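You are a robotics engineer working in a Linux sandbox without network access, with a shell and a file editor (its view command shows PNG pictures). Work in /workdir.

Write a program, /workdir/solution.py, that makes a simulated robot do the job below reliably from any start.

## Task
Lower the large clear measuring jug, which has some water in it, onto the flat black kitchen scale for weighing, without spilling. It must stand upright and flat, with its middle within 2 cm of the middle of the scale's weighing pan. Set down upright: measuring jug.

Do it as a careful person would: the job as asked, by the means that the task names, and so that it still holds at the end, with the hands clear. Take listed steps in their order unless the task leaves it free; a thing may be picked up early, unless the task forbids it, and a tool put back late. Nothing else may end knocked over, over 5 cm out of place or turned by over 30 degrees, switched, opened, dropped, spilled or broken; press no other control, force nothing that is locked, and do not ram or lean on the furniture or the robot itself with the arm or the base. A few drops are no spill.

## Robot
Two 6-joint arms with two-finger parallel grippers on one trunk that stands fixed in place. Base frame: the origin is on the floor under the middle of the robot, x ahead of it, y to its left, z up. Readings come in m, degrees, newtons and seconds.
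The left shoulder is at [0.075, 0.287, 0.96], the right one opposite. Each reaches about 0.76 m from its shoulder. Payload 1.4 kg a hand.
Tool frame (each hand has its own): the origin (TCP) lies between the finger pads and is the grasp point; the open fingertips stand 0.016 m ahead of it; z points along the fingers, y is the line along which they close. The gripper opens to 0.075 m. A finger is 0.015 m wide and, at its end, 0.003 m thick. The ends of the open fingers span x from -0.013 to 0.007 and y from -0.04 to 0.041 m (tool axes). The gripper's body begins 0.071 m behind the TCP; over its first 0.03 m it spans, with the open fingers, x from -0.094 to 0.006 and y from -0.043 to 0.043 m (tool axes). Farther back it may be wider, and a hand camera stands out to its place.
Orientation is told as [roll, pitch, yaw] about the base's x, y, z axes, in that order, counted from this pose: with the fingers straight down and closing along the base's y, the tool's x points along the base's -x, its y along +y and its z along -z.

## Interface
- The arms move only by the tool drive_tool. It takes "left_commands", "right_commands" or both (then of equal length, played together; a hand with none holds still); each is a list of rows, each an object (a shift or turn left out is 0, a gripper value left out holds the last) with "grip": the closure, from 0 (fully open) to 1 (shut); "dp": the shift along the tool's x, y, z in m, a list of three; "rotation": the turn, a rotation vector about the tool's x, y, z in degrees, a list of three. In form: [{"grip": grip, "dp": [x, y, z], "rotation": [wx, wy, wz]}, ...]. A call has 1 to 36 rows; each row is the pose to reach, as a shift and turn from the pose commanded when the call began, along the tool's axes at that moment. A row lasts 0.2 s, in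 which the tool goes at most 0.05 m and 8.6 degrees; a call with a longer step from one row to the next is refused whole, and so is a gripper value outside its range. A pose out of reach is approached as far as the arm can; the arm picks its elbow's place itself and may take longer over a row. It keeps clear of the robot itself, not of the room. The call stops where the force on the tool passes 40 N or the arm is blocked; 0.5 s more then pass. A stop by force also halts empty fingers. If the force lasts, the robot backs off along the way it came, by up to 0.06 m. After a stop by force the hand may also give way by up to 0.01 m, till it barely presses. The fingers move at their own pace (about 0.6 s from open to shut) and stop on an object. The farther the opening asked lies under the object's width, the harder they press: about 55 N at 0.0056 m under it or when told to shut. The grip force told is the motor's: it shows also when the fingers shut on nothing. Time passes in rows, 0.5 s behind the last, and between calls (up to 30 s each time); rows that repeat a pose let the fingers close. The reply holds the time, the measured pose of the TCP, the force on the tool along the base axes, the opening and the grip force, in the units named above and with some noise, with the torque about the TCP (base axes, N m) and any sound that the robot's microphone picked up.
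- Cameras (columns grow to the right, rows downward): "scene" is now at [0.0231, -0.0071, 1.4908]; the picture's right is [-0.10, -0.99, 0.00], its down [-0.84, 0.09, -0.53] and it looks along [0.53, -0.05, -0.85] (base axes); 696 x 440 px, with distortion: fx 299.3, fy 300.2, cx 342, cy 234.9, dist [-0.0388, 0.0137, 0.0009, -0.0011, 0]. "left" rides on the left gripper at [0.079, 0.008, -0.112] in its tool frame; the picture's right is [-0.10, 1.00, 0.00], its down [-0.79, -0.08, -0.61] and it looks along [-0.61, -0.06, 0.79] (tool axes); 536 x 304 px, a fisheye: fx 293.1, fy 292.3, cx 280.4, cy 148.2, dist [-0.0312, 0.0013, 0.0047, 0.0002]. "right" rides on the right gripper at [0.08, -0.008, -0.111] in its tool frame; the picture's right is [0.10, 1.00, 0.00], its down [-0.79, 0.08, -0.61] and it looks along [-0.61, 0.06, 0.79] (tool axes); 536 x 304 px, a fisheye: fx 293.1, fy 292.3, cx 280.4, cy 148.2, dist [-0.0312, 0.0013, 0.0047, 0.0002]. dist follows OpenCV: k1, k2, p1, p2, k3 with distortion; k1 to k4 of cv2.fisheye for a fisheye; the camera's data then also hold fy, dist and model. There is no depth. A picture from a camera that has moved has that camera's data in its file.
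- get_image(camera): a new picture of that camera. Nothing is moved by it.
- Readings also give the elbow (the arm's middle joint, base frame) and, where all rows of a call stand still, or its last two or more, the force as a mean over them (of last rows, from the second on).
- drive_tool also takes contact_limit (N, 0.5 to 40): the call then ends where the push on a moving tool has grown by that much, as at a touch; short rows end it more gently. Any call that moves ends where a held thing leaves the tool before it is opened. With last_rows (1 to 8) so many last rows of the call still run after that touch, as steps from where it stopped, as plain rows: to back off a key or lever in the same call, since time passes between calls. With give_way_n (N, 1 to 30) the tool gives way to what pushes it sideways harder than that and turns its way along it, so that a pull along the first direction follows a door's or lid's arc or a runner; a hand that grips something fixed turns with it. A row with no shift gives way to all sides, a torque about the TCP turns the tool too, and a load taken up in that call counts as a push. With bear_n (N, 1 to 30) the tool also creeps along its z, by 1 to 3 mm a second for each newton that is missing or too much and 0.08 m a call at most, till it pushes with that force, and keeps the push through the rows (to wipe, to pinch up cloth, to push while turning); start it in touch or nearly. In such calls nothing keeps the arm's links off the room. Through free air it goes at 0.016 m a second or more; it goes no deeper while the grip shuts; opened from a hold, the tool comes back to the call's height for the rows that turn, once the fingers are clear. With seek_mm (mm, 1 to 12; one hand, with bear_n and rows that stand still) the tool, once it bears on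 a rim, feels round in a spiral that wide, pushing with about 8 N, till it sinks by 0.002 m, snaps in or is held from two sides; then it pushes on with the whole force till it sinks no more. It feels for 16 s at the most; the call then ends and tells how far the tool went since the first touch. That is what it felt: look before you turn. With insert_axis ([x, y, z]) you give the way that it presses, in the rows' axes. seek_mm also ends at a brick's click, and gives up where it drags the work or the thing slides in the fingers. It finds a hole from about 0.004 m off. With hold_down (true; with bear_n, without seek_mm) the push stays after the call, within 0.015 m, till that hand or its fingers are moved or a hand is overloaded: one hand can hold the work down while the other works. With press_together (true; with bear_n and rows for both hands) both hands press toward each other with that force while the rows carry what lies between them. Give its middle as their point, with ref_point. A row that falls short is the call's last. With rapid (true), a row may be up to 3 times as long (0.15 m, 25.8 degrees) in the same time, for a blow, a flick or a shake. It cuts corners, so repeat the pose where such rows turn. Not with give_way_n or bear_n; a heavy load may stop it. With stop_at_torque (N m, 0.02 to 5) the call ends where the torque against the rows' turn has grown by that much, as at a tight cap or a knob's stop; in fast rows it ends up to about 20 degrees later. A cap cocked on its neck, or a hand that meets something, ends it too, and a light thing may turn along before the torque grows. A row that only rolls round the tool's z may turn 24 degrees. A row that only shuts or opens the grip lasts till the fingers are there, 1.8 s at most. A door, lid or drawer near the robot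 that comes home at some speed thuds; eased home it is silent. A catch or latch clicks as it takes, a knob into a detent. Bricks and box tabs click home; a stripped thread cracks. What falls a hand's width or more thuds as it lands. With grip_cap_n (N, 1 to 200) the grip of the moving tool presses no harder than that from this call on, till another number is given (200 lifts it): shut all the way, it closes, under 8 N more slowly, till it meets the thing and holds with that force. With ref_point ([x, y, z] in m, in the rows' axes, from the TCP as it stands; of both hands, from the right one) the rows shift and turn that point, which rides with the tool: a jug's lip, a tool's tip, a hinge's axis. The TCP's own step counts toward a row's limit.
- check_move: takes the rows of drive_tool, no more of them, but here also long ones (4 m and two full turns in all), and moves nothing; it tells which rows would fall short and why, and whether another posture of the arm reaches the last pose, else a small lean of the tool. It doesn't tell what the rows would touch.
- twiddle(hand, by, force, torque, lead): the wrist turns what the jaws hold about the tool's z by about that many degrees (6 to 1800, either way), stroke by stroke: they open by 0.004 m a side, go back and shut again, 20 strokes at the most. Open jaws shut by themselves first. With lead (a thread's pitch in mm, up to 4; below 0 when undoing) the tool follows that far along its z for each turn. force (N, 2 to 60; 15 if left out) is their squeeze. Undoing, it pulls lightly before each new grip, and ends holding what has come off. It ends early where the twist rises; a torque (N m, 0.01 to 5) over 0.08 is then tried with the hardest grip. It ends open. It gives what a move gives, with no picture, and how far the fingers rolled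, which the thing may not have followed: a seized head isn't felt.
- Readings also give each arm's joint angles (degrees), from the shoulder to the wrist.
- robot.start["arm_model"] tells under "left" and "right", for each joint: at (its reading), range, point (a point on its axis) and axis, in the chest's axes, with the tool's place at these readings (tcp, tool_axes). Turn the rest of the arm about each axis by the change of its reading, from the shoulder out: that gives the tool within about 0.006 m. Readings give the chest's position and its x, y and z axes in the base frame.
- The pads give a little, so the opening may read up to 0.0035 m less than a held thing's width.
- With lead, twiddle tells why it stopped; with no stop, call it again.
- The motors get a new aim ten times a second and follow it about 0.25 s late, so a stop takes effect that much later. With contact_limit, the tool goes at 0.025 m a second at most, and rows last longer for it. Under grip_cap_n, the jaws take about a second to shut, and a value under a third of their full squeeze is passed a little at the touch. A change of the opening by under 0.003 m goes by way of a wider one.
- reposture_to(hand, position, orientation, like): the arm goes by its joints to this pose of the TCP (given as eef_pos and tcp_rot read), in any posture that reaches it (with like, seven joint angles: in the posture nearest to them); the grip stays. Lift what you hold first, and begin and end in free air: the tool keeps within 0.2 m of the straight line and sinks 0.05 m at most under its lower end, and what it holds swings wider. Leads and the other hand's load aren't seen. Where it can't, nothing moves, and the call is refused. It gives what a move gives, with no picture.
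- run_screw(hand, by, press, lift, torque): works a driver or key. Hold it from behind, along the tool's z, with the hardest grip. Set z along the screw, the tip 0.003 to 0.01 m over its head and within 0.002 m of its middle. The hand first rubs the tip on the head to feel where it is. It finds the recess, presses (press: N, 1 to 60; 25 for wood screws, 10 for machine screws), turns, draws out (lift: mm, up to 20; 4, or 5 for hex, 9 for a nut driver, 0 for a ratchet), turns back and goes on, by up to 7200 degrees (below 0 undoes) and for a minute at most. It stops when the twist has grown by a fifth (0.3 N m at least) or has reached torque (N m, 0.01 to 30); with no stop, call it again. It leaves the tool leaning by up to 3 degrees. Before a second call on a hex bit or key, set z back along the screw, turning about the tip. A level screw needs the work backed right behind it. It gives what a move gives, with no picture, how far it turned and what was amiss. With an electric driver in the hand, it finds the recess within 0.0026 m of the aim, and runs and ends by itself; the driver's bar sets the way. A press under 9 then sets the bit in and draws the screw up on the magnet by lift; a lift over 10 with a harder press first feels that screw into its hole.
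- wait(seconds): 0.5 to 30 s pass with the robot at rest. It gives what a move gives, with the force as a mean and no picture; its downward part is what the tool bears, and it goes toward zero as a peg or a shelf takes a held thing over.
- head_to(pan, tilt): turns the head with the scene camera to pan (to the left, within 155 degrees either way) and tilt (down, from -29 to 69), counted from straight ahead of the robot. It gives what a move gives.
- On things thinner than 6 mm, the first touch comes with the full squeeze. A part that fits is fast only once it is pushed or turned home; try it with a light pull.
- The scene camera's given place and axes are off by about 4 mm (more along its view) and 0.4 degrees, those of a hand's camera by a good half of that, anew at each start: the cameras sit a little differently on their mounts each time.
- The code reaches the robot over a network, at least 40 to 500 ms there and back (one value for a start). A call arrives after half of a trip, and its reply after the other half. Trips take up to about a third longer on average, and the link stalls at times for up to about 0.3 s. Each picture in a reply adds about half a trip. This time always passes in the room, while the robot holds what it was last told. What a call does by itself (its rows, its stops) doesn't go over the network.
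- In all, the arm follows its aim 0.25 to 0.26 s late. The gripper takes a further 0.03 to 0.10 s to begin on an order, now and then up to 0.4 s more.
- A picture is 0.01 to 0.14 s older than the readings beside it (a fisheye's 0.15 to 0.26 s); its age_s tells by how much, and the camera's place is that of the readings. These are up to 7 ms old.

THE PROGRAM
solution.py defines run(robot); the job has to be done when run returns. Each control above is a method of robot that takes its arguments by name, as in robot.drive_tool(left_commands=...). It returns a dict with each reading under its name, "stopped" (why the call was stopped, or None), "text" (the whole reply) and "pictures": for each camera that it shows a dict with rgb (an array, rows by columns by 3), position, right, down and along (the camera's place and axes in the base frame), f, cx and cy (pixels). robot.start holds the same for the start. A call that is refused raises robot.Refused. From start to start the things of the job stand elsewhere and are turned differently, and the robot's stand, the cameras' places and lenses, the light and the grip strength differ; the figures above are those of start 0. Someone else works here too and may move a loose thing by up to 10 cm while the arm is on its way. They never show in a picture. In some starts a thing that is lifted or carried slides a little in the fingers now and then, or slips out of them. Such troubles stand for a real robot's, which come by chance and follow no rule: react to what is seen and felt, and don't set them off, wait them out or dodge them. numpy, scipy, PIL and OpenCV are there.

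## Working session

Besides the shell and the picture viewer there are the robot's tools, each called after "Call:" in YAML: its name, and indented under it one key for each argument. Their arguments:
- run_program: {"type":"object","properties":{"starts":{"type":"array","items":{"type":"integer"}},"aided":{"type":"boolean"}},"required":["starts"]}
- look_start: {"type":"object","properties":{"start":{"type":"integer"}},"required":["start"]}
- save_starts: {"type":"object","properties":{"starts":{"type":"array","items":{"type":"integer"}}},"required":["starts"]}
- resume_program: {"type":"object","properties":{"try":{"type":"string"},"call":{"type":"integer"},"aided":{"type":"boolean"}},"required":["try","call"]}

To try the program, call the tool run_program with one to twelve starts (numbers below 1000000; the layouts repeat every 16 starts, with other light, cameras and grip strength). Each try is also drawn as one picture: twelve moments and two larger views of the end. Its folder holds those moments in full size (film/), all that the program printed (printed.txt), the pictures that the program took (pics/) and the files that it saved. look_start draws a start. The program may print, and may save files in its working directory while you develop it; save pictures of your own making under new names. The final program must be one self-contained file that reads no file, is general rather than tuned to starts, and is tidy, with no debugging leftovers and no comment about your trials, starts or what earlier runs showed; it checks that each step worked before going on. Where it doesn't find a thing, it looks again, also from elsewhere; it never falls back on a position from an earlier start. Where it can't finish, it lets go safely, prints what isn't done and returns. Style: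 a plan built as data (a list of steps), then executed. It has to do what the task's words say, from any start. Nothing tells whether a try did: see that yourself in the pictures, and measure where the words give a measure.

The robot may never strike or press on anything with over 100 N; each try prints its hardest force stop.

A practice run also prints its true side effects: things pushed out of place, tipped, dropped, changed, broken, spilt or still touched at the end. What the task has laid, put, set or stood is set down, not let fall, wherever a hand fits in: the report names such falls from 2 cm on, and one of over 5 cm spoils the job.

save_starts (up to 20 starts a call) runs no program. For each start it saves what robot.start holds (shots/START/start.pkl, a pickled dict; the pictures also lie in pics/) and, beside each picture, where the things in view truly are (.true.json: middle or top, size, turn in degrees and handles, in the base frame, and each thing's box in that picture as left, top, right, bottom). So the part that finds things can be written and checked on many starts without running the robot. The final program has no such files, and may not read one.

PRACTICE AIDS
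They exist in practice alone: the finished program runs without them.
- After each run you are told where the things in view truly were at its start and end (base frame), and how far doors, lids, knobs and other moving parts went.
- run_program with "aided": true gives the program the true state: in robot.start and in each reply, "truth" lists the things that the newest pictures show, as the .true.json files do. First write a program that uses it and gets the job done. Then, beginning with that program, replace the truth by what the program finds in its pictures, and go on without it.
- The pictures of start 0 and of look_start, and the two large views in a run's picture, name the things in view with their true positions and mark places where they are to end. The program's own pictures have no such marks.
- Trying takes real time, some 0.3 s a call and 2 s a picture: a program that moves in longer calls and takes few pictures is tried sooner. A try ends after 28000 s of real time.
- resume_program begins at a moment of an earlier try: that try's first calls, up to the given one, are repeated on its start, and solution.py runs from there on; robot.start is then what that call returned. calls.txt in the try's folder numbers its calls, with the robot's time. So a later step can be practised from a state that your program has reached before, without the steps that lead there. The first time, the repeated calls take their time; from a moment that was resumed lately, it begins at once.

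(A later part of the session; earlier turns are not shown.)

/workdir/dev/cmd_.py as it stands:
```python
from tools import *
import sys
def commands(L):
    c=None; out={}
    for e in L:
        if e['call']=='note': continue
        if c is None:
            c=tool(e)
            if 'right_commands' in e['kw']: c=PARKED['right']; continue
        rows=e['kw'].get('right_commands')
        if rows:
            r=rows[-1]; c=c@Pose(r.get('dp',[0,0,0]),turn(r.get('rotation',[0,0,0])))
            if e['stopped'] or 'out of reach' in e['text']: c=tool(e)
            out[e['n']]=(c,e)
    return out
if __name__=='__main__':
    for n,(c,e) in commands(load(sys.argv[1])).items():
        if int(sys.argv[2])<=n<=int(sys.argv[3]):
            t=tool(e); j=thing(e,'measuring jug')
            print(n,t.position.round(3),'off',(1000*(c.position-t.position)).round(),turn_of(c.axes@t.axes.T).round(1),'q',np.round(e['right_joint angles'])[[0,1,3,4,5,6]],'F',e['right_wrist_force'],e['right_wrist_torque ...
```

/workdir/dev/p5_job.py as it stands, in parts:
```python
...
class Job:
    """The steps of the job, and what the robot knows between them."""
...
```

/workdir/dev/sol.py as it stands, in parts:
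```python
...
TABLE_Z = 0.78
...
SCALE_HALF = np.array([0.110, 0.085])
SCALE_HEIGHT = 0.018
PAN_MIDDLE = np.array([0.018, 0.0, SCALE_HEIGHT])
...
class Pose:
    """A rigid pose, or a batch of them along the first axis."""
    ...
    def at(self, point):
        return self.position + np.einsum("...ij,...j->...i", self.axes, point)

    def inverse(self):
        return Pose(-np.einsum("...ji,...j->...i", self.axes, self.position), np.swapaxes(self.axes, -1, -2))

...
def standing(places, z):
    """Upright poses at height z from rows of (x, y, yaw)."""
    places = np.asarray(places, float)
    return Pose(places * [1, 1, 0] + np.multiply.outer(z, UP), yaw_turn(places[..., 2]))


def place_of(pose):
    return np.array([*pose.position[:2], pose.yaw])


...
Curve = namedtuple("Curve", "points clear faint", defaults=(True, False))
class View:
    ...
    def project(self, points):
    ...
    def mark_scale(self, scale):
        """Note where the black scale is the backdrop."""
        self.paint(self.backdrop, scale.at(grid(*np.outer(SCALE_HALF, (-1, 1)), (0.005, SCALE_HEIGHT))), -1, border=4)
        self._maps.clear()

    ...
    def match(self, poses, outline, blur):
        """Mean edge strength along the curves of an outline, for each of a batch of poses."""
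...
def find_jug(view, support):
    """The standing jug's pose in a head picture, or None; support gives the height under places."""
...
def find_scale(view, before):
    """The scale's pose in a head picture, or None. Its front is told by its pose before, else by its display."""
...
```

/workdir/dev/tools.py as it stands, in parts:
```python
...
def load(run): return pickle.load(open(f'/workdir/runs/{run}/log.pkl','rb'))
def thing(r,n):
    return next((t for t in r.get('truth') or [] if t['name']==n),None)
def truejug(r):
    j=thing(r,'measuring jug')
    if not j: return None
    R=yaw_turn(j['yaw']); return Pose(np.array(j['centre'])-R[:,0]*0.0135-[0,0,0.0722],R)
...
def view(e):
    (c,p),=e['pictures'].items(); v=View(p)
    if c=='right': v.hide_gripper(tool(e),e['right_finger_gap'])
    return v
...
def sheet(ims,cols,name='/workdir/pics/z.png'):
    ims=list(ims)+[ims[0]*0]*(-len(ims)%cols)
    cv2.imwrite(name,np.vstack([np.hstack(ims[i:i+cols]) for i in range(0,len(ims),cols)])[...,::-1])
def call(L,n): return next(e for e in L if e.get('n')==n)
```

```bash
cd /workdir/dev; python3 tr.py 019_start0 20 110 | cut -c1-200; python3 sm.py 019; ls ../runs/019_start0
```

```text
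20 479 -225 840 d25 |off 2 -1 -3 , -1 0 0 |g 30.7 |jug 473 -143 852 -89 0 
  # sight -1 -1 0 0 0 0 0.26347467 0.49 0.94
  # grip miss -1 -1 -1
  # == pinch the handle
22 480 -224 840 d25 |off 1 -3 -3 , -1 0 0 |g 9.9 |jug 473 -143 853 -88 0 
23 481 -223 840 d25 |off 0 -3 -3 , -1 0 0 |g 9.6 |jug 474 -143 853 -88 1 
  # follow 3 1 0 1.33
  # == lift the jug
25 480 -224 842 d25 |off 1 -2 4 , -1 0 0 |g 9.6 |jug 473 -143 854 -88 1 
26 478 -225 844 d26 |off 4 0 9 , 0 -1 0 |g 9.6 |jug 471 -144 855 -88 2 
27 477 -225 845 d26 |off 8 2 16 , 0 -3 0 |g 9.6 |jug 470 -145 855 -88 3 
28 476 -224 846 d26 |off 12 3 23 , 1 -5 0 |g 9.6 |jug 469 -145 855 -88 3 
29 477 -225 848 d26 |off 16 5 30 , 2 -6 0 |g 9.6 |jug 469 -145 856 -88 3 
30 478 -225 849 d26 |off 19 7 37 , 3 -7 0 |g 9.6 |jug 469 -145 856 -88 4 
31 478 -225 850 d26 |off 23 8 43 , 4 -9 0 |g 9.6 |jug 470 -146 857 -88 4 
32 486 -222 865 d23 |off 18 7 37 , 4 -7 0 |g 9.6 |jug 477 -141 873 -88 3 
33 479 -224 868 d25 |off 20 8 41 , 4 -8 0 |g 9.6 |jug 470 -144 875 -88 3 
34 478 -224 872 d25 |off 23 9 45 , 5 -9 0 |g 9.6 |jug 469 -144 879 -88 3 
  # follow -3 -1 -5 1.31
  # held 468 -133 806 tilt 0.9 err 0 -2 -1
  # == carry the jug over the pan
36 503 -181 884 d23 |off 21 11 39 , 5 -7 0 |g 9.6 |jug 493 -103 892 -86 3 
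  # follow -2 -1 -4 1.42
  # held 494 -91 819 tilt 1.3 err 0 -1 -1
38 530 -137 883 d24 |off 20 13 39 , 6 -7 0 |g 9.6 |jug 517 -59 890 -84 3 
  # follow -2 -1 -5 1.47
  # held 517 -47 817 tilt 0.5 err 0 -1 -1
40 564 -90 898 d21 |off 0 0 0 , 0 0 0 |g 0.0 |jug 551 -15 859 -52 13 stopped in row 7 (right hand): the held thing left the tool;
  # == clear the head camera's view
41 565 -92 897 d21 |off -1 2 0 , 0 0 0 |g 4.1 |jug 553 -12 859 -50 13 
42 531 -95 893 d22 |off -1 -1 4 , 0 -1 -1 |g 4.1 |jug 553 -12 859 -50 13 
43 501 -101 912 d29 |off 0 1 5 , 0 0 0 |g 4.1 |jug 553 -12 859 -50 13 
44 476 -151 970 d34 |off 1 -2 5 , 0 -1 0 |g 4.1 |jug 553 -12 859 -50 13 
45 343 -449 1026 d55 |off -3 -1 4 , 0 0 0 |g 4.1 |jug 553 -12 859 -50 13 
  # == find the scale and the jug
  # find_jug [  0.552   0.002 -55.798] 0.86 0.73
  # misses 134 142
  # == choose the grip
  # dip 16 yaw -75.8 10.0
  # == bring the hand up to the handle
48 343 -449 1026 d55 |off -3 -1 4 , -1 0 0 |g 74.8 |jug 553 -12 859 -50 13 
49 551 -130 978 d26 |off 1 -1 -3 , 0 0 0 |g 74.8 |jug 553 -12 859 -50 13 
  # follow 0 0 0 0.84
51 548 -120 934 d29 |off -2 -3 -9 , -1 0 -1 |g 74.8 |jug 553 -12 859 -50 13 
  # follow 1 -1 0 0.83
53 550 -110 889 d32 |off -9 -4 -14 , -1 2 0 |g 74.8 |jug 559 -7 859 -48 15 
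  # follow 6 6 0 0.81
  # == clear the head camera's view
55 511 -162 970 d37 |off 0 -3 4 , -1 0 0 |g 74.8 |jug 559 -7 859 -48 15 
56 342 -450 1027 d54 |off -2 0 3 , 0 0 0 |g 74.8 |jug 559 -7 859 -48 15 
  # == find the scale and the jug
  # find_jug [  0.558   0.008 -59.163] 0.84 0.67
  # misses 126 135
  # == choose the grip
  # dip 16 yaw -79.16 10.0
  # == bring the hand up to the handle
59 342 -450 1027 d54 |off -2 0 3 , 0 1 0 |g 74.8 |jug 559 -7 859 -48 15 
60 548 -124 975 d26 |off 2 0 0 , 0 0 -1 |g 74.8 |jug 559 -7 859 -48 15 
  # follow 0 0 0 0.82
62 545 -114 932 d29 |off 0 -2 -8 , -1 1 -1 |g 74.8 |jug 559 -7 859 -48 15 
  # follow 0 0 0 0.83
64 546 -105 887 d32 |off -6 -2 -12 , -1 2 0 |g 74.8 |jug 565 -4 860 -46 15 
  # follow 6 2 0 0.81
  # sight 19 -9 27 -13 -7 9 0.11878648 0.93 1.38
  # sight 15 -16 34 -17 -7 6 0.20475058 0.88 1.41
68 543 -105 884 d32 |off -3 -2 -9 , -1 2 0 |g 31.3 |jug 567 -6 860 -44 14 
69 606 -85 868 d4 |off -8 -1 -30 , -2 3 0 |g 31.3 |jug 567 -6 860 -44 14 
  # == put a finger through the handle
  # sight -4 -4 2 -3 1 0 0.2690313 0.59 0.7
  # entry miss -6 5 29
71 610 -79 865 d5 |off -13 -5 -57 , -4 5 0 |g 31.3 |jug 567 -6 860 -44 14 
72 611 -79 862 d5 |off -20 -10 -81 , -6 6 -1 |g 31.3 |jug 567 -6 860 -44 14 
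73 612 -80 860 d6 |off -26 -14 -104 , -8 7 -1 |g 31.3 |jug 567 -6 860 -44 14 
  # sight 0 -1 1 -2 0 -3 0.2888947 0.54 0.77
  # entry miss -4 9 22
  # == clear the head camera's view
75 547 -141 968 d22 |off 2 -7 7 , -1 -1 -1 |g 31.3 |jug 567 -6 860 -44 14 
76 343 -449 1027 d54 |off -3 -1 3 , -1 0 0 |g 31.3 |jug 567 -6 860 -44 14 
  # == find the scale and the jug
  # find_jug [  0.565   0.009 -57.073] 0.88 0.72
  # misses 124 133
  # == choose the grip
  # dip 16 yaw -77.07 10.0
  # == bring the hand up to the handle
79 343 -449 1028 d54 |off -3 -1 2 , -1 0 0 |g 74.8 |jug 567 -6 860 -44 14 
80 558 -124 974 d26 |off 3 0 0 , 0 0 0 |g 74.8 |jug 567 -6 860 -44 14 
  # follow 0 -1 0 0.86
82 559 -114 934 d29 |off -2 -2 -9 , -1 1 -1 |g 74.8 |jug 567 -6 860 -44 14 
  # follow 0 -1 0 0.86
84 559 -109 886 d32 |off -8 2 -11 , -1 2 1 |g 74.8 |jug 571 -4 860 -42 15 
  # follow 5 0 0 0.81
  # sight -2 12 14 -1 -1 1 0.0185791 0.33 0.24
  # sight 13 -18 38 -19 -8 5 0.22472838 0.58 1.49
88 555 -106 883 d33 |off -4 -1 -8 , -1 1 0 |g 31.3 |jug 574 -7 860 -40 14 
89 619 -85 870 d3 |off -8 1 -32 , -1 3 0 |g 31.3 |jug 574 -7 860 -40 14 
  # == put a finger through the handle
  # sight -7 -2 3 -4 2 -2 0.26293257 0.46 0.85
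  # entry miss -3 2 29
91 621 -76 864 d5 |off -11 -4 -55 , -4 3 0 |g 31.3 |jug 574 -7 860 -40 14 
92 622 -76 863 d5 |off -15 -8 -76 , -6 3 -1 |g 31.3 |jug 574 -7 860 -40 14 
93 622 -77 862 d5 |off -19 -13 -97 , -9 3 -1 |g 31.3 |jug 574 -7 860 -40 14 
  # sight 2 -2 2 -1 1 -1 0.26366338 0.59 0.94
  # entry miss -6 8 22
  # == clear the head camera's view
95 559 -140 967 d20 |off 5 -4 8 , -1 -1 -1 |g 31.3 |jug 573 -7 860 -40 14 
96 342 -450 1028 d54 |off -2 0 2 , -1 1 0 |g 31.3 |jug 573 -7 860 -40 14 
  # == find the scale and the jug
  # find_jug [  0.571   0.005 -53.558] 0.87 0.63
  # misses 126 135
  # == choose the grip
  # dip 16 yaw -73.56 10.0
  # == bring the hand up to the handle
99 341 -450 1028 d54 |off -1 0 2 , -1 0 0 |g 74.5 |jug 573 -7 860 -40 14 
100 573 -129 977 d26 |off 3 1 -2 , 0 0 0 |g 74.5 |jug 573 -7 860 -40 14 
  # follow 0 1 0 0.87
102 570 -119 934 d29 |off 0 -1 -9 , -1 1 0 |g 74.5 |jug 573 -7 860 -40 14 
  # follow 0 0 0 0.86
104 565 -110 884 d33 |off -1 -2 -9 , -1 1 0 |g 74.5 |jug 574 -7 860 -40 14 
  # follow 1 0 0 0.82
  # sight 11 -1 21 -9 -4 5 0.0949425 0.65 0.77
  # sight 16 -13 29 -16 -8 5 0.17589842 0.75 1.22
108 565 -110 883 d33 |off -1 -2 -8 , -1 1 0 |g 30.7 |jug 576 -9 860 -37 14 
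109 622 -87 869 d4 |off -8 1 -29 , -1 3 0 |g 30.7 |jug 576 -9 860 -37 14 
  # == put a finger through the handle
  # sight -5 -4 4 -4 2 -1 0.25618118 0.49 0.87
  # entry miss -3 1 28
019_start0 dip [22, 16, 16, 16, 16, 16, 16] miss -27 -136 worst 142 | pan moved 0 0 zmax 40 tilt 15 | seen 127 134 lead 118 | q scale 2.14 jug 0.84 0.63 fol 0.81 marks 0.02 hdl 0.24 gm ['-1 -1 -1']
019_start11 dip [19] miss 7 -2 worst 12 | pan moved 0 0 zmax 39 tilt 4 | seen 6 8 lead 57 | q scale 1.70 jug 1.01 1.05 fol 0.88 marks 0.20 hdl 0.85 gm ['1 -1 2']
019_start12 dip [19] miss 8 1 worst 11 | pan moved 0 0 zmax 38 tilt 3 | seen 10 7 lead 54 | q scale 1.71 jug 1.09 1.27 fol 1.00 marks 0.16 hdl 0.90 gm ['-1 -0 -0']
019_start14 dip [19] miss 6 -0 worst 10 | pan moved 0 0 zmax 36 tilt 3 | seen 7 7 lead 57 | q scale 1.66 jug 1.18 1.27 fol 0.90 marks 0.26 hdl 1.16 gm ['1 -0 -1']
019_start15 dip [16] miss 6 1 worst 9 | pan moved 0 0 zmax 40 tilt 3 | seen 8 6 lead 60 | q scale 1.49 jug 1.14 1.33 fol 0.84 marks 0.28 hdl 0.99 gm ['-2 -0 1']
019_start2 dip [16] miss 6 -1 worst 11 | pan moved 0 0 zmax 41 tilt 3 | seen 7 7 lead 58 | q scale 1.82 jug 1.14 1.26 fol 1.06 marks 0.23 hdl 1.04 gm ['0 -1 -1']
019_start3 dip [28] miss 7 -2 worst 13 | pan moved 0 0 zmax 36 tilt 3 | seen 6 9 lead 51 | q scale 1.86 jug 1.13 1.17 fol 0.90 marks 0.29 hdl 0.71 gm ['1 -2 1']
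019_start5 dip [19] miss 10 3 worst 13 | pan moved 0 0 zmax 38 tilt 7 | seen 9 9 lead 55 | q scale 1.69 jug 1.12 1.21 fol 0.83 marks 0.29 hdl 0.84 gm ['3 -1 -2']
019_start6 dip [13] miss 2 -2 worst 9 | pan moved 0 0 zmax 46 tilt 4 | seen 6 8 lead 59 | q scale 1.74 jug 1.24 1.41 fol 0.93 marks 0.21 hdl 0.95 gm ['-2 -1 1']
019_start7 dip [19] miss 6 -1 worst 11 | pan moved 0 0 zmax 39 tilt 2 | seen 6 8 lead 58 | q scale 1.71 jug 1.10 1.09 fol 0.97 marks 0.23 hdl 0.83 gm ['3 -1 -1']
019_start8 dip [19] miss 4 -2 worst 10 | pan moved 0 0 zmax 42 tilt 2 | seen 6 8 lead 58 | q scale 1.73 jug 1.10 1.35 fol 1.09 marks 0.25 hdl 0.98 gm ['-1 -1 -2']
calls.txt
film
film.png
log.pkl
pics
printed.txt
solution.py
trace.txt
```

View /workdir/runs/019_start0/film.png

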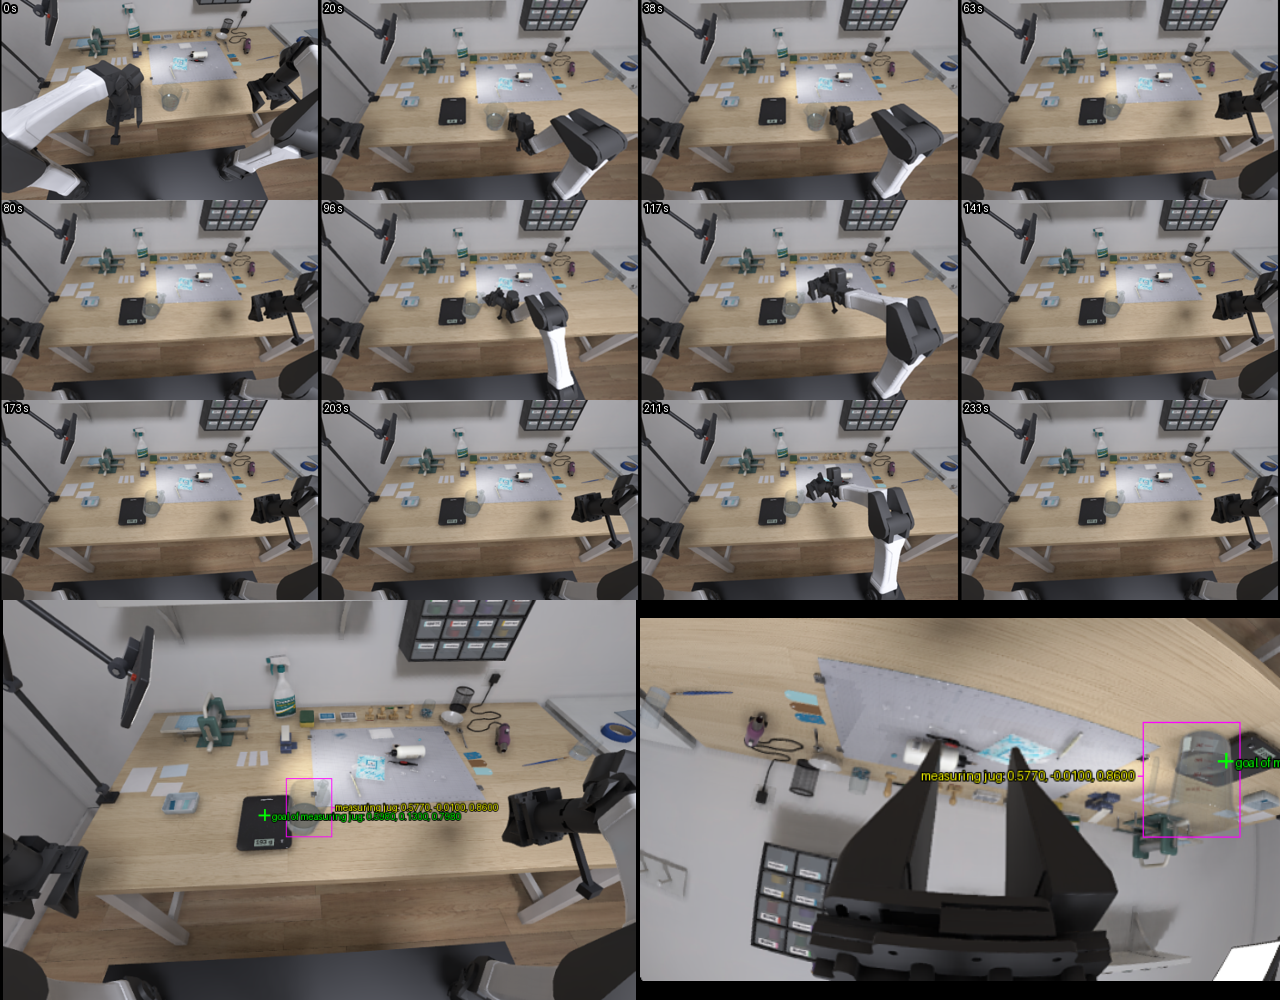

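```bash
cd /workdir/dev; cat ../runs/019_start0/printed.txt; python3 - <<'E'
from tools import *
L=load('019_start0')
for n in (38,40,41):
    e=call(L,n); print(e['text']); print(e['kw']); print(e.get('truth'))
E
```

```text
Could not carry the jug over the pan: stopped in row 7 (right hand): the held thing left the tool; the commanded pose is now the measured one
Could not bring the hand up to the handle: the jug is no longer where it was
Could not put a finger through the handle: the arm does not follow its command
Could not put a finger through the handle: the arm does not follow its command
Could not put a finger through the handle: stopped in row 3 (right hand): the force on the tool passed its limit at 40 N (the readings are from after the stop); the commanded pose is now the measured one
Could not put a finger through the handle: the arm does not follow its command
Could not put a finger through the handle: the arm does not follow its command
Not done: the jug is not seen standing on the middle of the scale's pan.
time: 51.2
left_eef_pos: [0.2191, 0.4513, 1.0302]
left_tcp_rot: [0.3, -0.1, 0.4]
left_wrist_force: [-0.9, -0.7, -1.2]
left_wrist_torque: [0.07, 0.0, 0.04]
left_finger_gap: 0.0751
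left_grip_force: 0.0
left_joint angles: [-36.6, -3.4, 0.0, 96.4, 86.7, 90.2, -36.2]
left_elbow: [0.063, 0.303, 1.2243]
right_eef_pos: [0.5299, -0.1374, 0.8829]
right_tcp_rot: [3.5, -65.7, 1.8]
right_wrist_force: [-4.2, -2.6, -3.3]
right_wrist_torque: [-0.41, -0.14, 0.06]
right_finger_gap: 0.0096
right_grip_force: 54.5
right_joint angles: [23.7, 23.3, 0.0, 125.9, -33.8, 106.4, 9.2]
right_elbow: [0.1738, -0.2502, 1.203]
right joints allow a turn about the tool's z of: [100.0, -130.0]
chest position: [0.0001, 0.0, 0.9599]
chest axes: [[1.0, 0.0, -0.0001], [0.0, 1.0, 0.0], [0.0001, 0.0, 1.0]]
head pan, tilt: [-2.9, 51.0]
{'right_commands': [{'dp': [-0.00023547798821343946, 0.007240337042258557, 0.004768718631370267], 'rotation': [-0.24651454282736832, 0.2433374594462268, -0.03541955217344675]}, {'dp': [-0.0004709559764268789, 0.014480674084517114, 0.009537437262740728], 'rotation': [-0.49302908565473735, 0.4866749188924531, -0.07083910434689222]}, {'dp': [-0.0007064339646400963, 0.021721011126775686, 0.014306155894111189], 'rotation': [-0.7395436284821064, 0.7300123783386822, -0.106258656520339]}, {'dp': [-0.0009419119528537578, 0.02896134816903423, 0.019074874525481428], 'rotation': [-0.9860581713094738, 0.9733498377849098, -0.141678208693785]}, {'dp': [-0.0011773899410671973, 0.03620168521129276, 0.023843593156851833], 'rotation': [-1.2325727141368432, 1.2166872972311344, -0.1770977608672314]}, {'dp': [-0.0014128679292806368, 0.04344202225355134, 0.028612311788222128], 'rotation': [-1.4790872569642115, 1.4600247566773616, -0.21251731304067756]}, {'dp': [-0.0014128679292806368, 0.04344202225355134, 0.028612311788222128], 'rotation': [-1.4790872569642115, 1.4600247566773616, -0.21251731304067756]}]}
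[{'name': 'measuring jug', 'centre': [0.517, -0.059, 0.89], 'size': [0.173, 0.12, 0.145], 'yaw': -84.0, 'tilt': 3, 'foot_top_z': [0.812, 0.967], 'handles': [[0.525, -0.138, 0.902]]}, {'name': 'kitchen scale pan', 'top': [0.598, 0.13, 0.798], 'size': [0.146, 0.14], 'yaw': -90.0}, {'name': 'wax pick', 'centre': [0.737, -0.187, 0.79], 'size': [0.008, 0.008, 0.133], 'yaw': 99.0, 'tilt': 90, 'foot_top_z': [0.785, 0.794]}, {'name': 'kitchen scale tare button', 'centre': [0.494, 0.075, 0.799], 'handles': [[0.494, 0.075, 0.801]], 'moves': 'slides', 'axis': [0.0, 0.0, -1.0], 'now': -0.0, 'shut_open': [0.0, 0.002]}, {'name': 'kitchen scale', 'centre': [0.58, 0.13, 0.789], 'size': [0.17, 0.22, 0.018], 'yaw': -90.0, 'tilt': 0, 'foot_top_z': [0.78, 0.798]}, {'name': 'ribbon bow', 'centre': [0.834, -0.202, 0.789], 'moves': 'turns', 'axis': [0.97, -0.23, 0.0], 'pivot': [0.839, -0.216, 0.791], 'now': -4.5, 'shut_open': [-9.0, 60.0]}, {'name': 'ribbon bow', 'centre': [0.838, -0.233, 0.792], 'moves': 'turns', 'axis': [-0.97, 0.23, 0.0], 'pivot': [0.837, -0.223, 0.791], 'now': 0.0, 'shut_open': [-4.0, 60.0]}, {'name': 'card front', 'centre': [0.829, -0.263, 0.788], 'handles': [[0.76, -0.246, 0.787]], 'moves': 'turns', 'axis': [0.23, 0.97, 0.0], 'pivot': [0.896, -0.279, 0.786], 'now': -0.0, 'shut_open': [0.0, 172.0]}, {'name': 'pick cap', 'centre': [0.791, -0.43, 0.791], 'size': [0.01, 0.01, 0.038], 'yaw': 69.0, 'tilt': 90, 'foot_top_z': [0.786, 0.796]}, {'name': 'tweezer grip', 'centre': [0.836, -0.396, 0.796], 'moves': 'turns', 'axis': [-0.99, 0.16, 0.03], 'pivot': [0.826, -0.436, 0.793], 'now': -0.0, 'shut_open': [0.0, 4.0]}, {'name': 'tweezers', 'centre': [0.838, -0.389, 0.791], 'size': [0.12, 0.017, 0.009], 'yaw': -99.0, 'tilt': 2, 'foot_top_z': [0.786, 0.796]}, {'name': 'nozzle cap',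 'centre': [0.878, -0.347, 0.811], 'size': [0.026, 0.026, 0.046], 'yaw': -10.0, 'tilt': 90, 'foot_top_z': [0.798, 0.824]}]
time: 54.9
left_eef_pos: [0.219, 0.4515, 1.0303]
left_tcp_rot: [0.4, -0.1, 0.5]
left_wrist_force: [-0.3, 0.5, 0.1]
left_wrist_torque: [0.04, -0.04, 0.0]
left_finger_gap: 0.0751
left_grip_force: 0.0
left_joint angles: [-36.6, -3.4, 0.0, 96.4, 86.7, 90.2, -36.1]
left_elbow: [0.063, 0.303, 1.2243]
right_eef_pos: [0.5645, -0.0899, 0.8975]
right_tcp_rot: [11.1, -68.6, -4.8]
right_wrist_force: [0.4, -0.2, 1.1]
right_wrist_torque: [-0.06, 0.07, -0.02]
right_finger_gap: 0.0
right_grip_force: 40.0
right_joint angles: [27.4, 29.9, 0.0, 114.1, -31.8, 108.8, 11.8]
right_elbow: [0.1951, -0.2301, 1.1888]
right joints allow a turn about the tool's z of: [100.0, -130.0]
chest position: [-0.0, 0.0, 0.9599]
chest axes: [[1.0, 0.0, 0.0], [0.0, 1.0, 0.0], [0.0, 0.0, 1.0]]
head pan, tilt: [-2.9, 51.0]
stopped in row 7 (right hand): the held thing left the tool; the commanded pose is now the measured one
{'right_commands': [{'dp': [-0.0006334620627956866, 0.007177238266911107, 0.004586326206921121], 'rotation': [-0.27590576274092593, 0.07685001044923513, -0.00958648759591524]}, {'dp': [-0.0012669241255913732, 0.014354476533822227, 0.009172652413842353], 'rotation': [-0.5518115254818518, 0.15370002089846685, -0.01917297519182975]}, {'dp': [-0.0019003861883870599, 0.021531714800733306, 0.013758978620763473], 'rotation': [-0.8277172882227788, 0.23055003134770136, -0.028759462787745736]}, {'dp': [-0.0025338482511825244, 0.02870895306764444, 0.01834530482768465], 'rotation': [-1.1036230509637048, 0.30740004179693636, -0.03834595038365997]}, {'dp': [-0.003167310313977989, 0.035886191334555534, 0.022931631034605937], 'rotation': [-1.37952881370463, 0.38425005224616937, -0.0479324379795753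]}, {'dp': [-0.0038007723767736756, 0.04306342960146663, 0.027517957241527058], 'rotation': [-1.6554345764455565, 0.4611000626954037, -0.057518925575490404]}, {'dp': [-0.0038007723767736756, 0.04306342960146663, 0.027517957241527058], 'rotation': [-1.6554345764455565, 0.4611000626954037, -0.057518925575490404]}]}
[{'name': 'measuring jug', 'centre': [0.551, -0.015, 0.859], 'size': [0.173, 0.12, 0.145], 'yaw': -52.0, 'tilt': 13, 'foot_top_z': [0.765, 0.953], 'handles': [[0.6, -0.079, 0.852]]}, {'name': 'kitchen scale pan', 'top': [0.598, 0.13, 0.798], 'size': [0.146, 0.14], 'yaw': -90.0}, {'name': 'kitchen scale tare button', 'centre': [0.494, 0.075, 0.799], 'handles': [[0.494, 0.075, 0.801]], 'moves': 'slides', 'axis': [0.0, 0.0, -1.0], 'now': -0.0, 'shut_open': [0.0, 0.002]}, {'name': 'wax pick', 'centre': [0.737, -0.187, 0.79], 'size': [0.008, 0.008, 0.133], 'yaw': 99.0, 'tilt': 90, 'foot_top_z': [0.785, 0.794]}, {'name': 'kitchen scale', 'centre': [0.58, 0.13, 0.789], 'size': [0.17, 0.22, 0.018], 'yaw': -90.0, 'tilt': 0, 'foot_top_z': [0.78, 0.798]}, {'name': 'ribbon bow', 'centre': [0.834, -0.202, 0.789], 'moves': 'turns', 'axis': [0.97, -0.23, 0.0], 'pivot': [0.839, -0.216, 0.791], 'now': -4.5, 'shut_open': [-9.0, 60.0]}, {'name': 'ribbon bow', 'centre': [0.838, -0.233, 0.792], 'moves': 'turns', 'axis': [-0.97, 0.23, 0.0], 'pivot': [0.837, -0.223, 0.791], 'now': 0.0, 'shut_open': [-4.0, 60.0]}, {'name': 'card front', 'centre': [0.829, -0.263, 0.788], 'handles': [[0.76, -0.246, 0.787]], 'moves': 'turns', 'axis': [0.23, 0.97, 0.0], 'pivot': [0.896, -0.279, 0.786], 'now': -0.0, 'shut_open': [0.0, 172.0]}, {'name': 'nozzle cap', 'centre': [0.878, -0.347, 0.811], 'size': [0.026, 0.026, 0.046], 'yaw': -10.0, 'tilt': 90, 'foot_top_z': [0.798, 0.824]}, {'name': 'tweezer grip',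 'centre': [0.836, -0.396, 0.796], 'moves': 'turns', 'axis': [-0.99, 0.16, 0.03], 'pivot': [0.826, -0.436, 0.793], 'now': -0.0, 'shut_open': [0.0, 4.0]}, {'name': 'pick cap', 'centre': [0.791, -0.43, 0.791], 'size': [0.01, 0.01, 0.038], 'yaw': 69.0, 'tilt': 90, 'foot_top_z': [0.786, 0.796]}, {'name': 'tweezers', 'centre': [0.838, -0.389, 0.791], 'size': [0.12, 0.017, 0.009], 'yaw': -99.0, 'tilt': 2, 'foot_top_z': [0.786, 0.796]}]
time: 56.0
left_eef_pos: [0.219, 0.4515, 1.0303]
left_tcp_rot: [0.4, -0.1, 0.5]
left_wrist_force: [1.0, -0.6, -0.6]
left_mean force: [0.17, -0.21, -0.26]
left_wrist_torque: [-0.01, -0.01, -0.02]
left_finger_gap: 0.0751
left_grip_force: 0.1
left_joint angles: [-36.6, -3.4, 0.0, 96.4, 86.7, 90.2, -36.1]
left_elbow: [0.063, 0.303, 1.2243]
right_eef_pos: [0.5652, -0.092, 0.8974]
right_tcp_rot: [11.1, -68.5, -4.9]
right_wrist_force: [-0.3, -0.1, -1.5]
right_mean force: [-0.47, -0.62, -0.54]
right_wrist_torque: [-0.01, 0.01, -0.06]
right_finger_gap: 0.0041
right_grip_force: 0.1
right_joint angles: [27.1, 29.8, 0.0, 114.1, -31.6, 108.7, 11.8]
right_elbow: [0.195, -0.231, 1.189]
right joints allow a turn about the tool's z of: [100.0, -130.0]
chest position: [-0.0, 0.0, 0.9599]
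chest axes: [[1.0, 0.0, 0.0], [0.0, 1.0, 0.0], [0.0, 0.0, 1.0]]
head pan, tilt: [-2.9, 51.0]
{'right_commands': [{'grip': 0.9466666666666667}]}
[{'name': 'measuring jug', 'centre': [0.553, -0.012, 0.859], 'size': [0.173, 0.12, 0.145], 'yaw': -50.0, 'tilt': 13, 'foot_top_z': [0.764, 0.954], 'handles': [[0.604, -0.075, 0.852]]}, {'name': 'kitchen scale pan', 'top': [0.598, 0.13, 0.798], 'size': [0.146, 0.14], 'yaw': -90.0}, {'name': 'kitchen scale tare button', 'centre': [0.494, 0.075, 0.799], 'handles': [[0.494, 0.075, 0.801]], 'moves': 'slides', 'axis': [0.0, 0.0, -1.0], 'now': -0.0, 'shut_open': [0.0, 0.002]}, {'name': 'wax pick', 'centre': [0.737, -0.187, 0.79], 'size': [0.008, 0.008, 0.133], 'yaw': 99.0, 'tilt': 90, 'foot_top_z': [0.785, 0.794]}, {'name': 'kitchen scale', 'centre': [0.58, 0.13, 0.789], 'size': [0.17, 0.22, 0.018], 'yaw': -90.0, 'tilt': 0, 'foot_top_z': [0.78, 0.798]}, {'name': 'ribbon bow', 'centre': [0.834, -0.202, 0.789], 'moves': 'turns', 'axis': [0.97, -0.23, 0.0], 'pivot': [0.839, -0.216, 0.791], 'now': -4.5, 'shut_open': [-9.0, 60.0]}, {'name': 'ribbon bow', 'centre': [0.838, -0.233, 0.792], 'moves': 'turns', 'axis': [-0.97, 0.23, 0.0], 'pivot': [0.837, -0.223, 0.791], 'now': 0.0, 'shut_open': [-4.0, 60.0]}, {'name': 'card front', 'centre': [0.829, -0.263, 0.788], 'handles': [[0.76, -0.246, 0.787]], 'moves': 'turns', 'axis': [0.23, 0.97, 0.0], 'pivot': [0.896, -0.279, 0.786], 'now': -0.0, 'shut_open': [0.0, 172.0]}, {'name': 'nozzle cap', 'centre': [0.878, -0.347, 0.811], 'size': [0.026, 0.026, 0.046], 'yaw': -10.0, 'tilt': 90, 'foot_top_z': [0.798, 0.824]}, {'name': 'tweezer grip', 'centre': [0.836, -0.396, 0.796], 'moves': 'turns', 'axis': [-0.99, 0.16, 0.03], 'pivot': [0.826, -0.436, 0.793], 'now': -0.0, 'shut_open': [0.0, 4.0]}, {'name': 'pick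 cap', 'centre': [0.791, -0.43, 0.791], 'size': [0.01, 0.01, 0.038], 'yaw': 69.0, 'tilt': 90, 'foot_top_z': [0.786, 0.796]}, {'name': 'tweezers', 'centre': [0.838, -0.389, 0.791], 'size': [0.12, 0.017, 0.009], 'yaw': -99.0, 'tilt': 2, 'foot_top_z': [0.786, 0.796]}]
```

```bash
cd /workdir/dev; for s in 11 5 3; do echo == $s; python3 tr.py 019_start$s 30 110 | cut -c1-140 | grep -B9 -A16 'lower the jug'; done
```

```text
== 11
46 655 -15 898 d19 |off 15 12 52 , 7 -7 0 |g 9.5 |jug 639 63 886 -80 4 
  # follow -3 0 -6 1.03
  # held 643 75 816 tilt 0.5 err 6 -1 2
48 667 34 891 d19 |off 14 12 54 , 7 -7 0 |g 9.5 |jug 649 111 878 -79 4 
  # follow -4 0 -9 0.88
  # held 652 123 805 tilt 0.5 err 5 -1 -1
50 671 43 893 d19 |off 12 13 55 , 7 -7 0 |g 9.5 |jug 653 119 880 -79 4 
  # follow -3 -1 -8 0.93
  # held 657 131 808 tilt 0.3 err 6 -1 1
  # == lower the jug onto the pan
52 671 42 887 d19 |off 13 13 53 , 8 -7 0 |g 9.5 |jug 653 120 874 -79 4 
53 672 45 886 d18 |off 13 11 46 , 7 -7 0 |g 9.5 |jug 654 121 874 -79 3 
54 674 44 884 d18 |off 11 9 39 , 6 -6 0 |g 9.5 |jug 655 122 873 -79 3 
55 673 44 883 d18 |off 7 5 24 , 4 -3 0 |g 9.4 |jug 655 122 873 -79 2 
56 673 44 882 d18 |off 3 3 8 , 1 -1 0 |g 9.4 |jug 655 122 873 -79 2 
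57 673 43 881 d18 |off 0 0 -2 , 0 0 0 |g 9.4 |jug 655 122 873 -79 2 
  # == let go of the handle
58 673 43 881 d18 |off 0 0 -2 , 0 0 0 |g 15.5 |jug 656 121 870 -79 0 
59 673 43 881 d18 |off 0 1 -2 , 0 0 0 |g 30.4 |jug 656 121 870 -79 0 
60 640 35 869 d19 |off -1 1 12 , 1 -1 0 |g 30.4 |jug 656 121 870 -79 0 
61 613 28 893 d26 |off -3 2 8 , 1 0 0 |g 30.4 |jug 656 121 870 -79 0 
  # == take the hands clear
62 572 -40 973 d30 |off -3 -2 2 , 0 0 0 |g 30.4 |jug 656 121 870 -79 0 
63 338 -449 1029 d55 |off 2 -1 1 , 0 0 0 |g 30.4 |jug 656 121 870 -79 0 
  # == check that the jug stands on the middle of the pan
  # find_jug [  0.66    0.133 -77.857] 1.01 1.05
== 5
48 624 7 896 d21 |off 14 15 48 , 7 -7 -1 |g 9.7 |jug 601 84 885 -78 6 
  # follow -7 -2 -16 1.0
  # held 600 104 815 tilt 0.5 err 1 7 2
50 627 44 889 d21 |off 15 17 48 , 8 -6 -1 |g 9.7 |jug 603 120 879 -77 6 
  # follow -8 -4 -19 1.01
  # held 602 139 806 tilt 0.3 err 1 6 -1
52 629 47 891 d22 |off 15 18 50 , 8 -6 -1 |g 9.7 |jug 606 124 881 -77 6 
  # follow -7 -4 -18 0.97
  # held 605 142 810 tilt 0.1 err 1 5 1
  # == lower the jug onto the pan
54 630 48 886 d22 |off 14 17 47 , 8 -7 -1 |g 9.7 |jug 606 124 876 -77 6 
55 632 50 884 d21 |off 12 14 41 , 7 -6 -1 |g 9.7 |jug 608 127 875 -77 5 
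56 632 50 883 d20 |off 9 12 34 , 6 -5 0 |g 9.7 |jug 608 127 874 -77 5 
57 632 50 882 d20 |off 7 8 27 , 5 -4 0 |g 9.7 |jug 608 127 874 -77 4 
58 632 49 881 d20 |off 3 5 11 , 2 -1 0 |g 9.4 |jug 608 127 874 -77 4 
59 632 48 880 d20 |off 0 1 -2 , 0 0 0 |g 9.4 |jug 608 127 873 -77 4 
  # == let go of the handle
60 632 48 880 d20 |off 0 1 -2 , 0 0 0 |g 15.9 |jug 611 127 870 -67 0 
61 632 48 880 d20 |off 0 1 -2 , 0 0 0 |g 30.8 |jug 611 127 870 -67 0 
62 598 40 870 d21 |off -1 2 10 , 1 -1 0 |g 30.8 |jug 611 127 870 -67 0 
63 571 34 895 d27 |off -3 2 5 , 0 0 0 |g 30.8 |jug 611 127 870 -67 0 
  # == take the hands clear
64 534 -34 975 d31 |off 0 -3 0 , 0 0 0 |g 30.8 |jug 611 127 870 -67 0 
65 343 -450 1029 d55 |off -3 0 1 , 0 0 0 |g 30.8 |jug 611 127 870 -67 0 
  # == check that the jug stands on the middle of the pan
  # find_jug [  0.61    0.145 -67.422] 1.12 1.21
== 3
40 564 -43 885 d28 |off 18 16 41 , 6 -7 0 |g 9.6 |jug 553 32 888 -80 2 
  # follow -2 -1 -5 1.3
  # held 554 41 817 tilt 0.3 err 3 -4 1
42 590 0 883 d28 |off 17 16 43 , 7 -6 0 |g 9.6 |jug 578 76 886 -78 3 
  # follow -3 -1 -6 0.93
  # held 578 85 814 tilt 0.2 err 2 -4 1
44 619 45 876 d28 |off 16 16 46 , 7 -6 0 |g 9.6 |jug 605 120 877 -76 3 
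  # follow -3 -3 -8 0.9
  # held 604 127 806 tilt 0.0 err 1 -6 1
  # == lower the jug onto the pan
46 619 46 872 d28 |off 15 15 42 , 7 -6 -1 |g 9.6 |jug 605 120 873 -76 3 
47 621 47 870 d27 |off 13 13 36 , 6 -5 -1 |g 9.6 |jug 606 122 873 -76 2 
48 620 47 869 d27 |off 8 7 20 , 4 -3 0 |g 9.6 |jug 606 122 872 -76 2 
49 620 46 868 d27 |off 2 3 5 , 1 -1 0 |g 9.6 |jug 606 121 872 -76 2 
50 620 46 867 d27 |off 0 0 -3 , 0 0 0 |g 9.6 |jug 606 121 872 -76 2 
  # == let go of the handle
51 620 46 868 d27 |off 0 0 -3 , 0 0 0 |g 15.5 |jug 607 120 870 -76 0 
52 620 46 868 d27 |off 0 0 -3 , 0 0 0 |g 30.7 |jug 607 121 870 -76 0 
53 587 36 858 d28 |off -1 2 10 , 1 -1 0 |g 30.7 |jug 607 121 870 -76 0 
54 558 27 875 d36 |off -1 5 12 , 1 -1 0 |g 30.7 |jug 607 121 870 -76 0 
  # == take the hands clear
55 528 -39 974 d37 |off -4 -2 1 , 0 0 0 |g 30.7 |jug 607 121 870 -76 0 
56 342 -449 1030 d55 |off -2 -1 0 , 0 0 0 |g 30.7 |jug 607 121 870 -76 0 
  # == check that the jug stands on the middle of the pan
  # find_jug [  0.608   0.129 -77.031] 1.13 1.17
  # misses 6 9
```

```bash
cd /workdir/dev; cat > t30.py <<'E'
from tools import *
import os
sol.note=lambda *a,**k:None
A=[]
for run in sorted(os.listdir('../runs')):
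    if run[:3] not in ('019',) or run.endswith('start0'): continue
    L=load(run); S=[e for e in L if e['call']=='get_image' and 'scene' in e['pictures']]
    row=[]
    for e in (S[0],S[-1]):
        v=view(e); s=find_scale(v,Pose([0,0,0])); v.mark_scale(s)
        job=Job.__new__(Job); job.scale=s
        j=find_jug(v,job.support)
        row+=[*(s.at(PAN_MIDDLE)-thing(e,'kitchen scale pan')['top'])[:2],*(j.position-truejug(e).position)[:2]]
    row=np.array(row)*1000; A.append(row); print(run,row.round(1),(row[2:4]-row[:2]).round(1),(row[6:]-row[4:6]).round(1))
print(np.mean(A,0))
E
python3 t30.py
```

```text
019_start11 [ 7.1 -3.5  7.  -5.2 11.1 -3.   6.7 -1.5] [-0.1 -1.7] [-4.4  1.5]
019_start12 [5.6 3.6 3.9 5.  7.  4.3 4.1 6. ] [-1.7  1.4] [-2.8  1.6]
019_start14 [-1.8 -7.8 -3.1 -5.1  0.3 -7.6 -3.9 -7.2] [-1.3  2.7] [-4.1  0.4]
019_start15 [4.1 1.1 3.1 1.7 6.1 2.1 1.9 3.3] [-1.   0.5] [-4.1  1.2]
019_start2 [  2.3 -11.1   1.   -8.6   4.9 -10.8   0.9  -9.1] [-1.2  2.5] [-4.1  1.7]
019_start3 [ 5.4 -7.7  5.2 -5.4  8.9 -6.8  4.7 -5.4] [-0.1  2.4] [-4.2  1.5]
019_start5 [6.7 6.6 4.8 7.6 9.7 6.7 4.6 5.8] [-1.9  1. ] [-5.  -0.9]
019_start6 [ 0.1  6.2  1.5  6.6  2.1  6.6 -0.7  6.9] [1.4 0.4] [-2.8  0.3]
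019_start7 [-3.4 -3.7 -0.3 -1.3  4.  -4.5 -0.6 -3.2] [3.1 2.4] [-4.6  1.2]
019_start8 [ 8.3  4.1  9.4  2.3 11.   4.4  8.3  6.1] [ 1.1 -1.9] [-2.7  1.7]
[ 3.4179 -1.2257  3.246  -0.2478  6.5075 -0.851   2.607   0.1628]
```

```bash
cd /workdir/dev; cat > t31.py <<'E'
from tools import *
import os
sol.note=lambda *a,**k:None
A=[]; ims=[]
def curves(view,scales):
    eye = scales.inverse().at(view.position)
    outline = []
    for outward in np.array([(1, 0), (0, 1), (-1, 0), (0, -1)]):
        along = np.array([-outward[1], outward[0]])
        edge = outward * (SCALE_HALF - 0.002) + np.outer(np.linspace(-1, 1, 13), along * (SCALE_HALF - 0.02))
        near = (eye[:, :2] - outward * SCALE_HALF) @ outward > 0
        z = np.where(near, 0.008, SCALE_HEIGHT - 0.003)[:, None]
        outline.append(Curve(np.stack(np.broadcast_arrays(edge[:, 0], edge[:, 1], z), -1), False))
    return outline
for run in sorted(os.listdir('../runs')):
    if run[:3] not in ('019',) or run.endswith('start0'): continue
    L=load(run); S=[e for e in L if e['call']=='get_image' and 'scene' in e['pictures']]
    row=[]; s=None
    for e in (S[0],S[-1]):
        v=view(e); s=s or find_scale(v,Pose([0,0,0]))
        d=np.arange(-0.012,0.0121,0.0005)
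        for i,o in enumerate([(1,0,0),(0,1,0),(-1,0,0),(0,-1,0)]):
            P=standing(place_of(s)+np.outer(d,o),TABLE_Z)
            m=v.match(P,[curves(v,P)[i]],1); row+=[d[m.argmax()]*1000,m.max()]
        k=5;size=90;o=v.project(s.position)-size/2
        ims.append(cv2.warpAffine(v.rgb,np.float32([[k,0,-o[0]*k],[0,k,-o[1]*k]]),(size*k,)*2,flags=cv2.INTER_CUBIC).clip(0,255).astype('u1'))
    A.append(row); print(run,np.round(row,1))
print(np.mean(A,0).round(1))
sheet([ims[i] for i in (0,1,6,7,16,17)],3)
E
python3 t31.py
```

```text
019_start11 [-4.   2.1 -1.5  2.4 -3.   2.2 -3.   2.4  9.5  1.6 -1.   2.3 -3.   2.2 -3.   2.4]
019_start12 [-6.   2.2 -1.5  2.4 -1.5  2.2 -2.   2.4  4.   1.5 -0.5  2.3 -1.5  2.3 -2.   2.4]
019_start14 [-4.   2.6 -1.   2.6 -2.5  2.4 -1.   2.6  1.5  1.8 -1.   2.4 -2.5  2.4 -1.   2.6]
019_start15 [-4.5  2.2 -1.   2.4 -2.   2.3 -2.   2.4  5.5  1.5 -0.5  2.3 -1.5  2.3 -2.   2.4]
019_start2 [-3.   2.4 -1.   2.6 -2.5  2.3 -2.5  2.6  4.   1.7  0.   2.5 -2.5  2.3 -2.5  2.6]
019_start3 [-4.5  2.2 -1.5  2.5 -3.   2.2 -2.   2.4  4.5  1.7 -1.   2.4 -3.   2.3 -2.   2.5]
019_start5 [-4.5  2.2 -2.5  2.5 -2.5  2.3  0.   2.5  6.   1.5 -2.   2.4 -2.5  2.2  0.   2.5]
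019_start6 [-3.5  2.6 -1.   2.6 -2.5  2.3 -0.5  2.6  1.   1.9 -0.5  2.5 -2.5  2.4 -0.5  2.6]
019_start7 [-2.   2.1 -3.   2.3 -7.5  2.2 -2.5  2.3 10.   1.5 -3.   2.3 -7.5  2.2 -2.5  2.3]
019_start8 [-2.5  2.2 -0.5  2.4 -2.5  2.2 -2.   2.4  6.5  1.6  0.   2.3 -2.5  2.3 -2.   2.4]
[-3.8  2.3 -1.4  2.5 -2.9  2.3 -1.7  2.5  5.3  1.6 -0.9  2.4 -2.9  2.3 -1.7  2.5]
```

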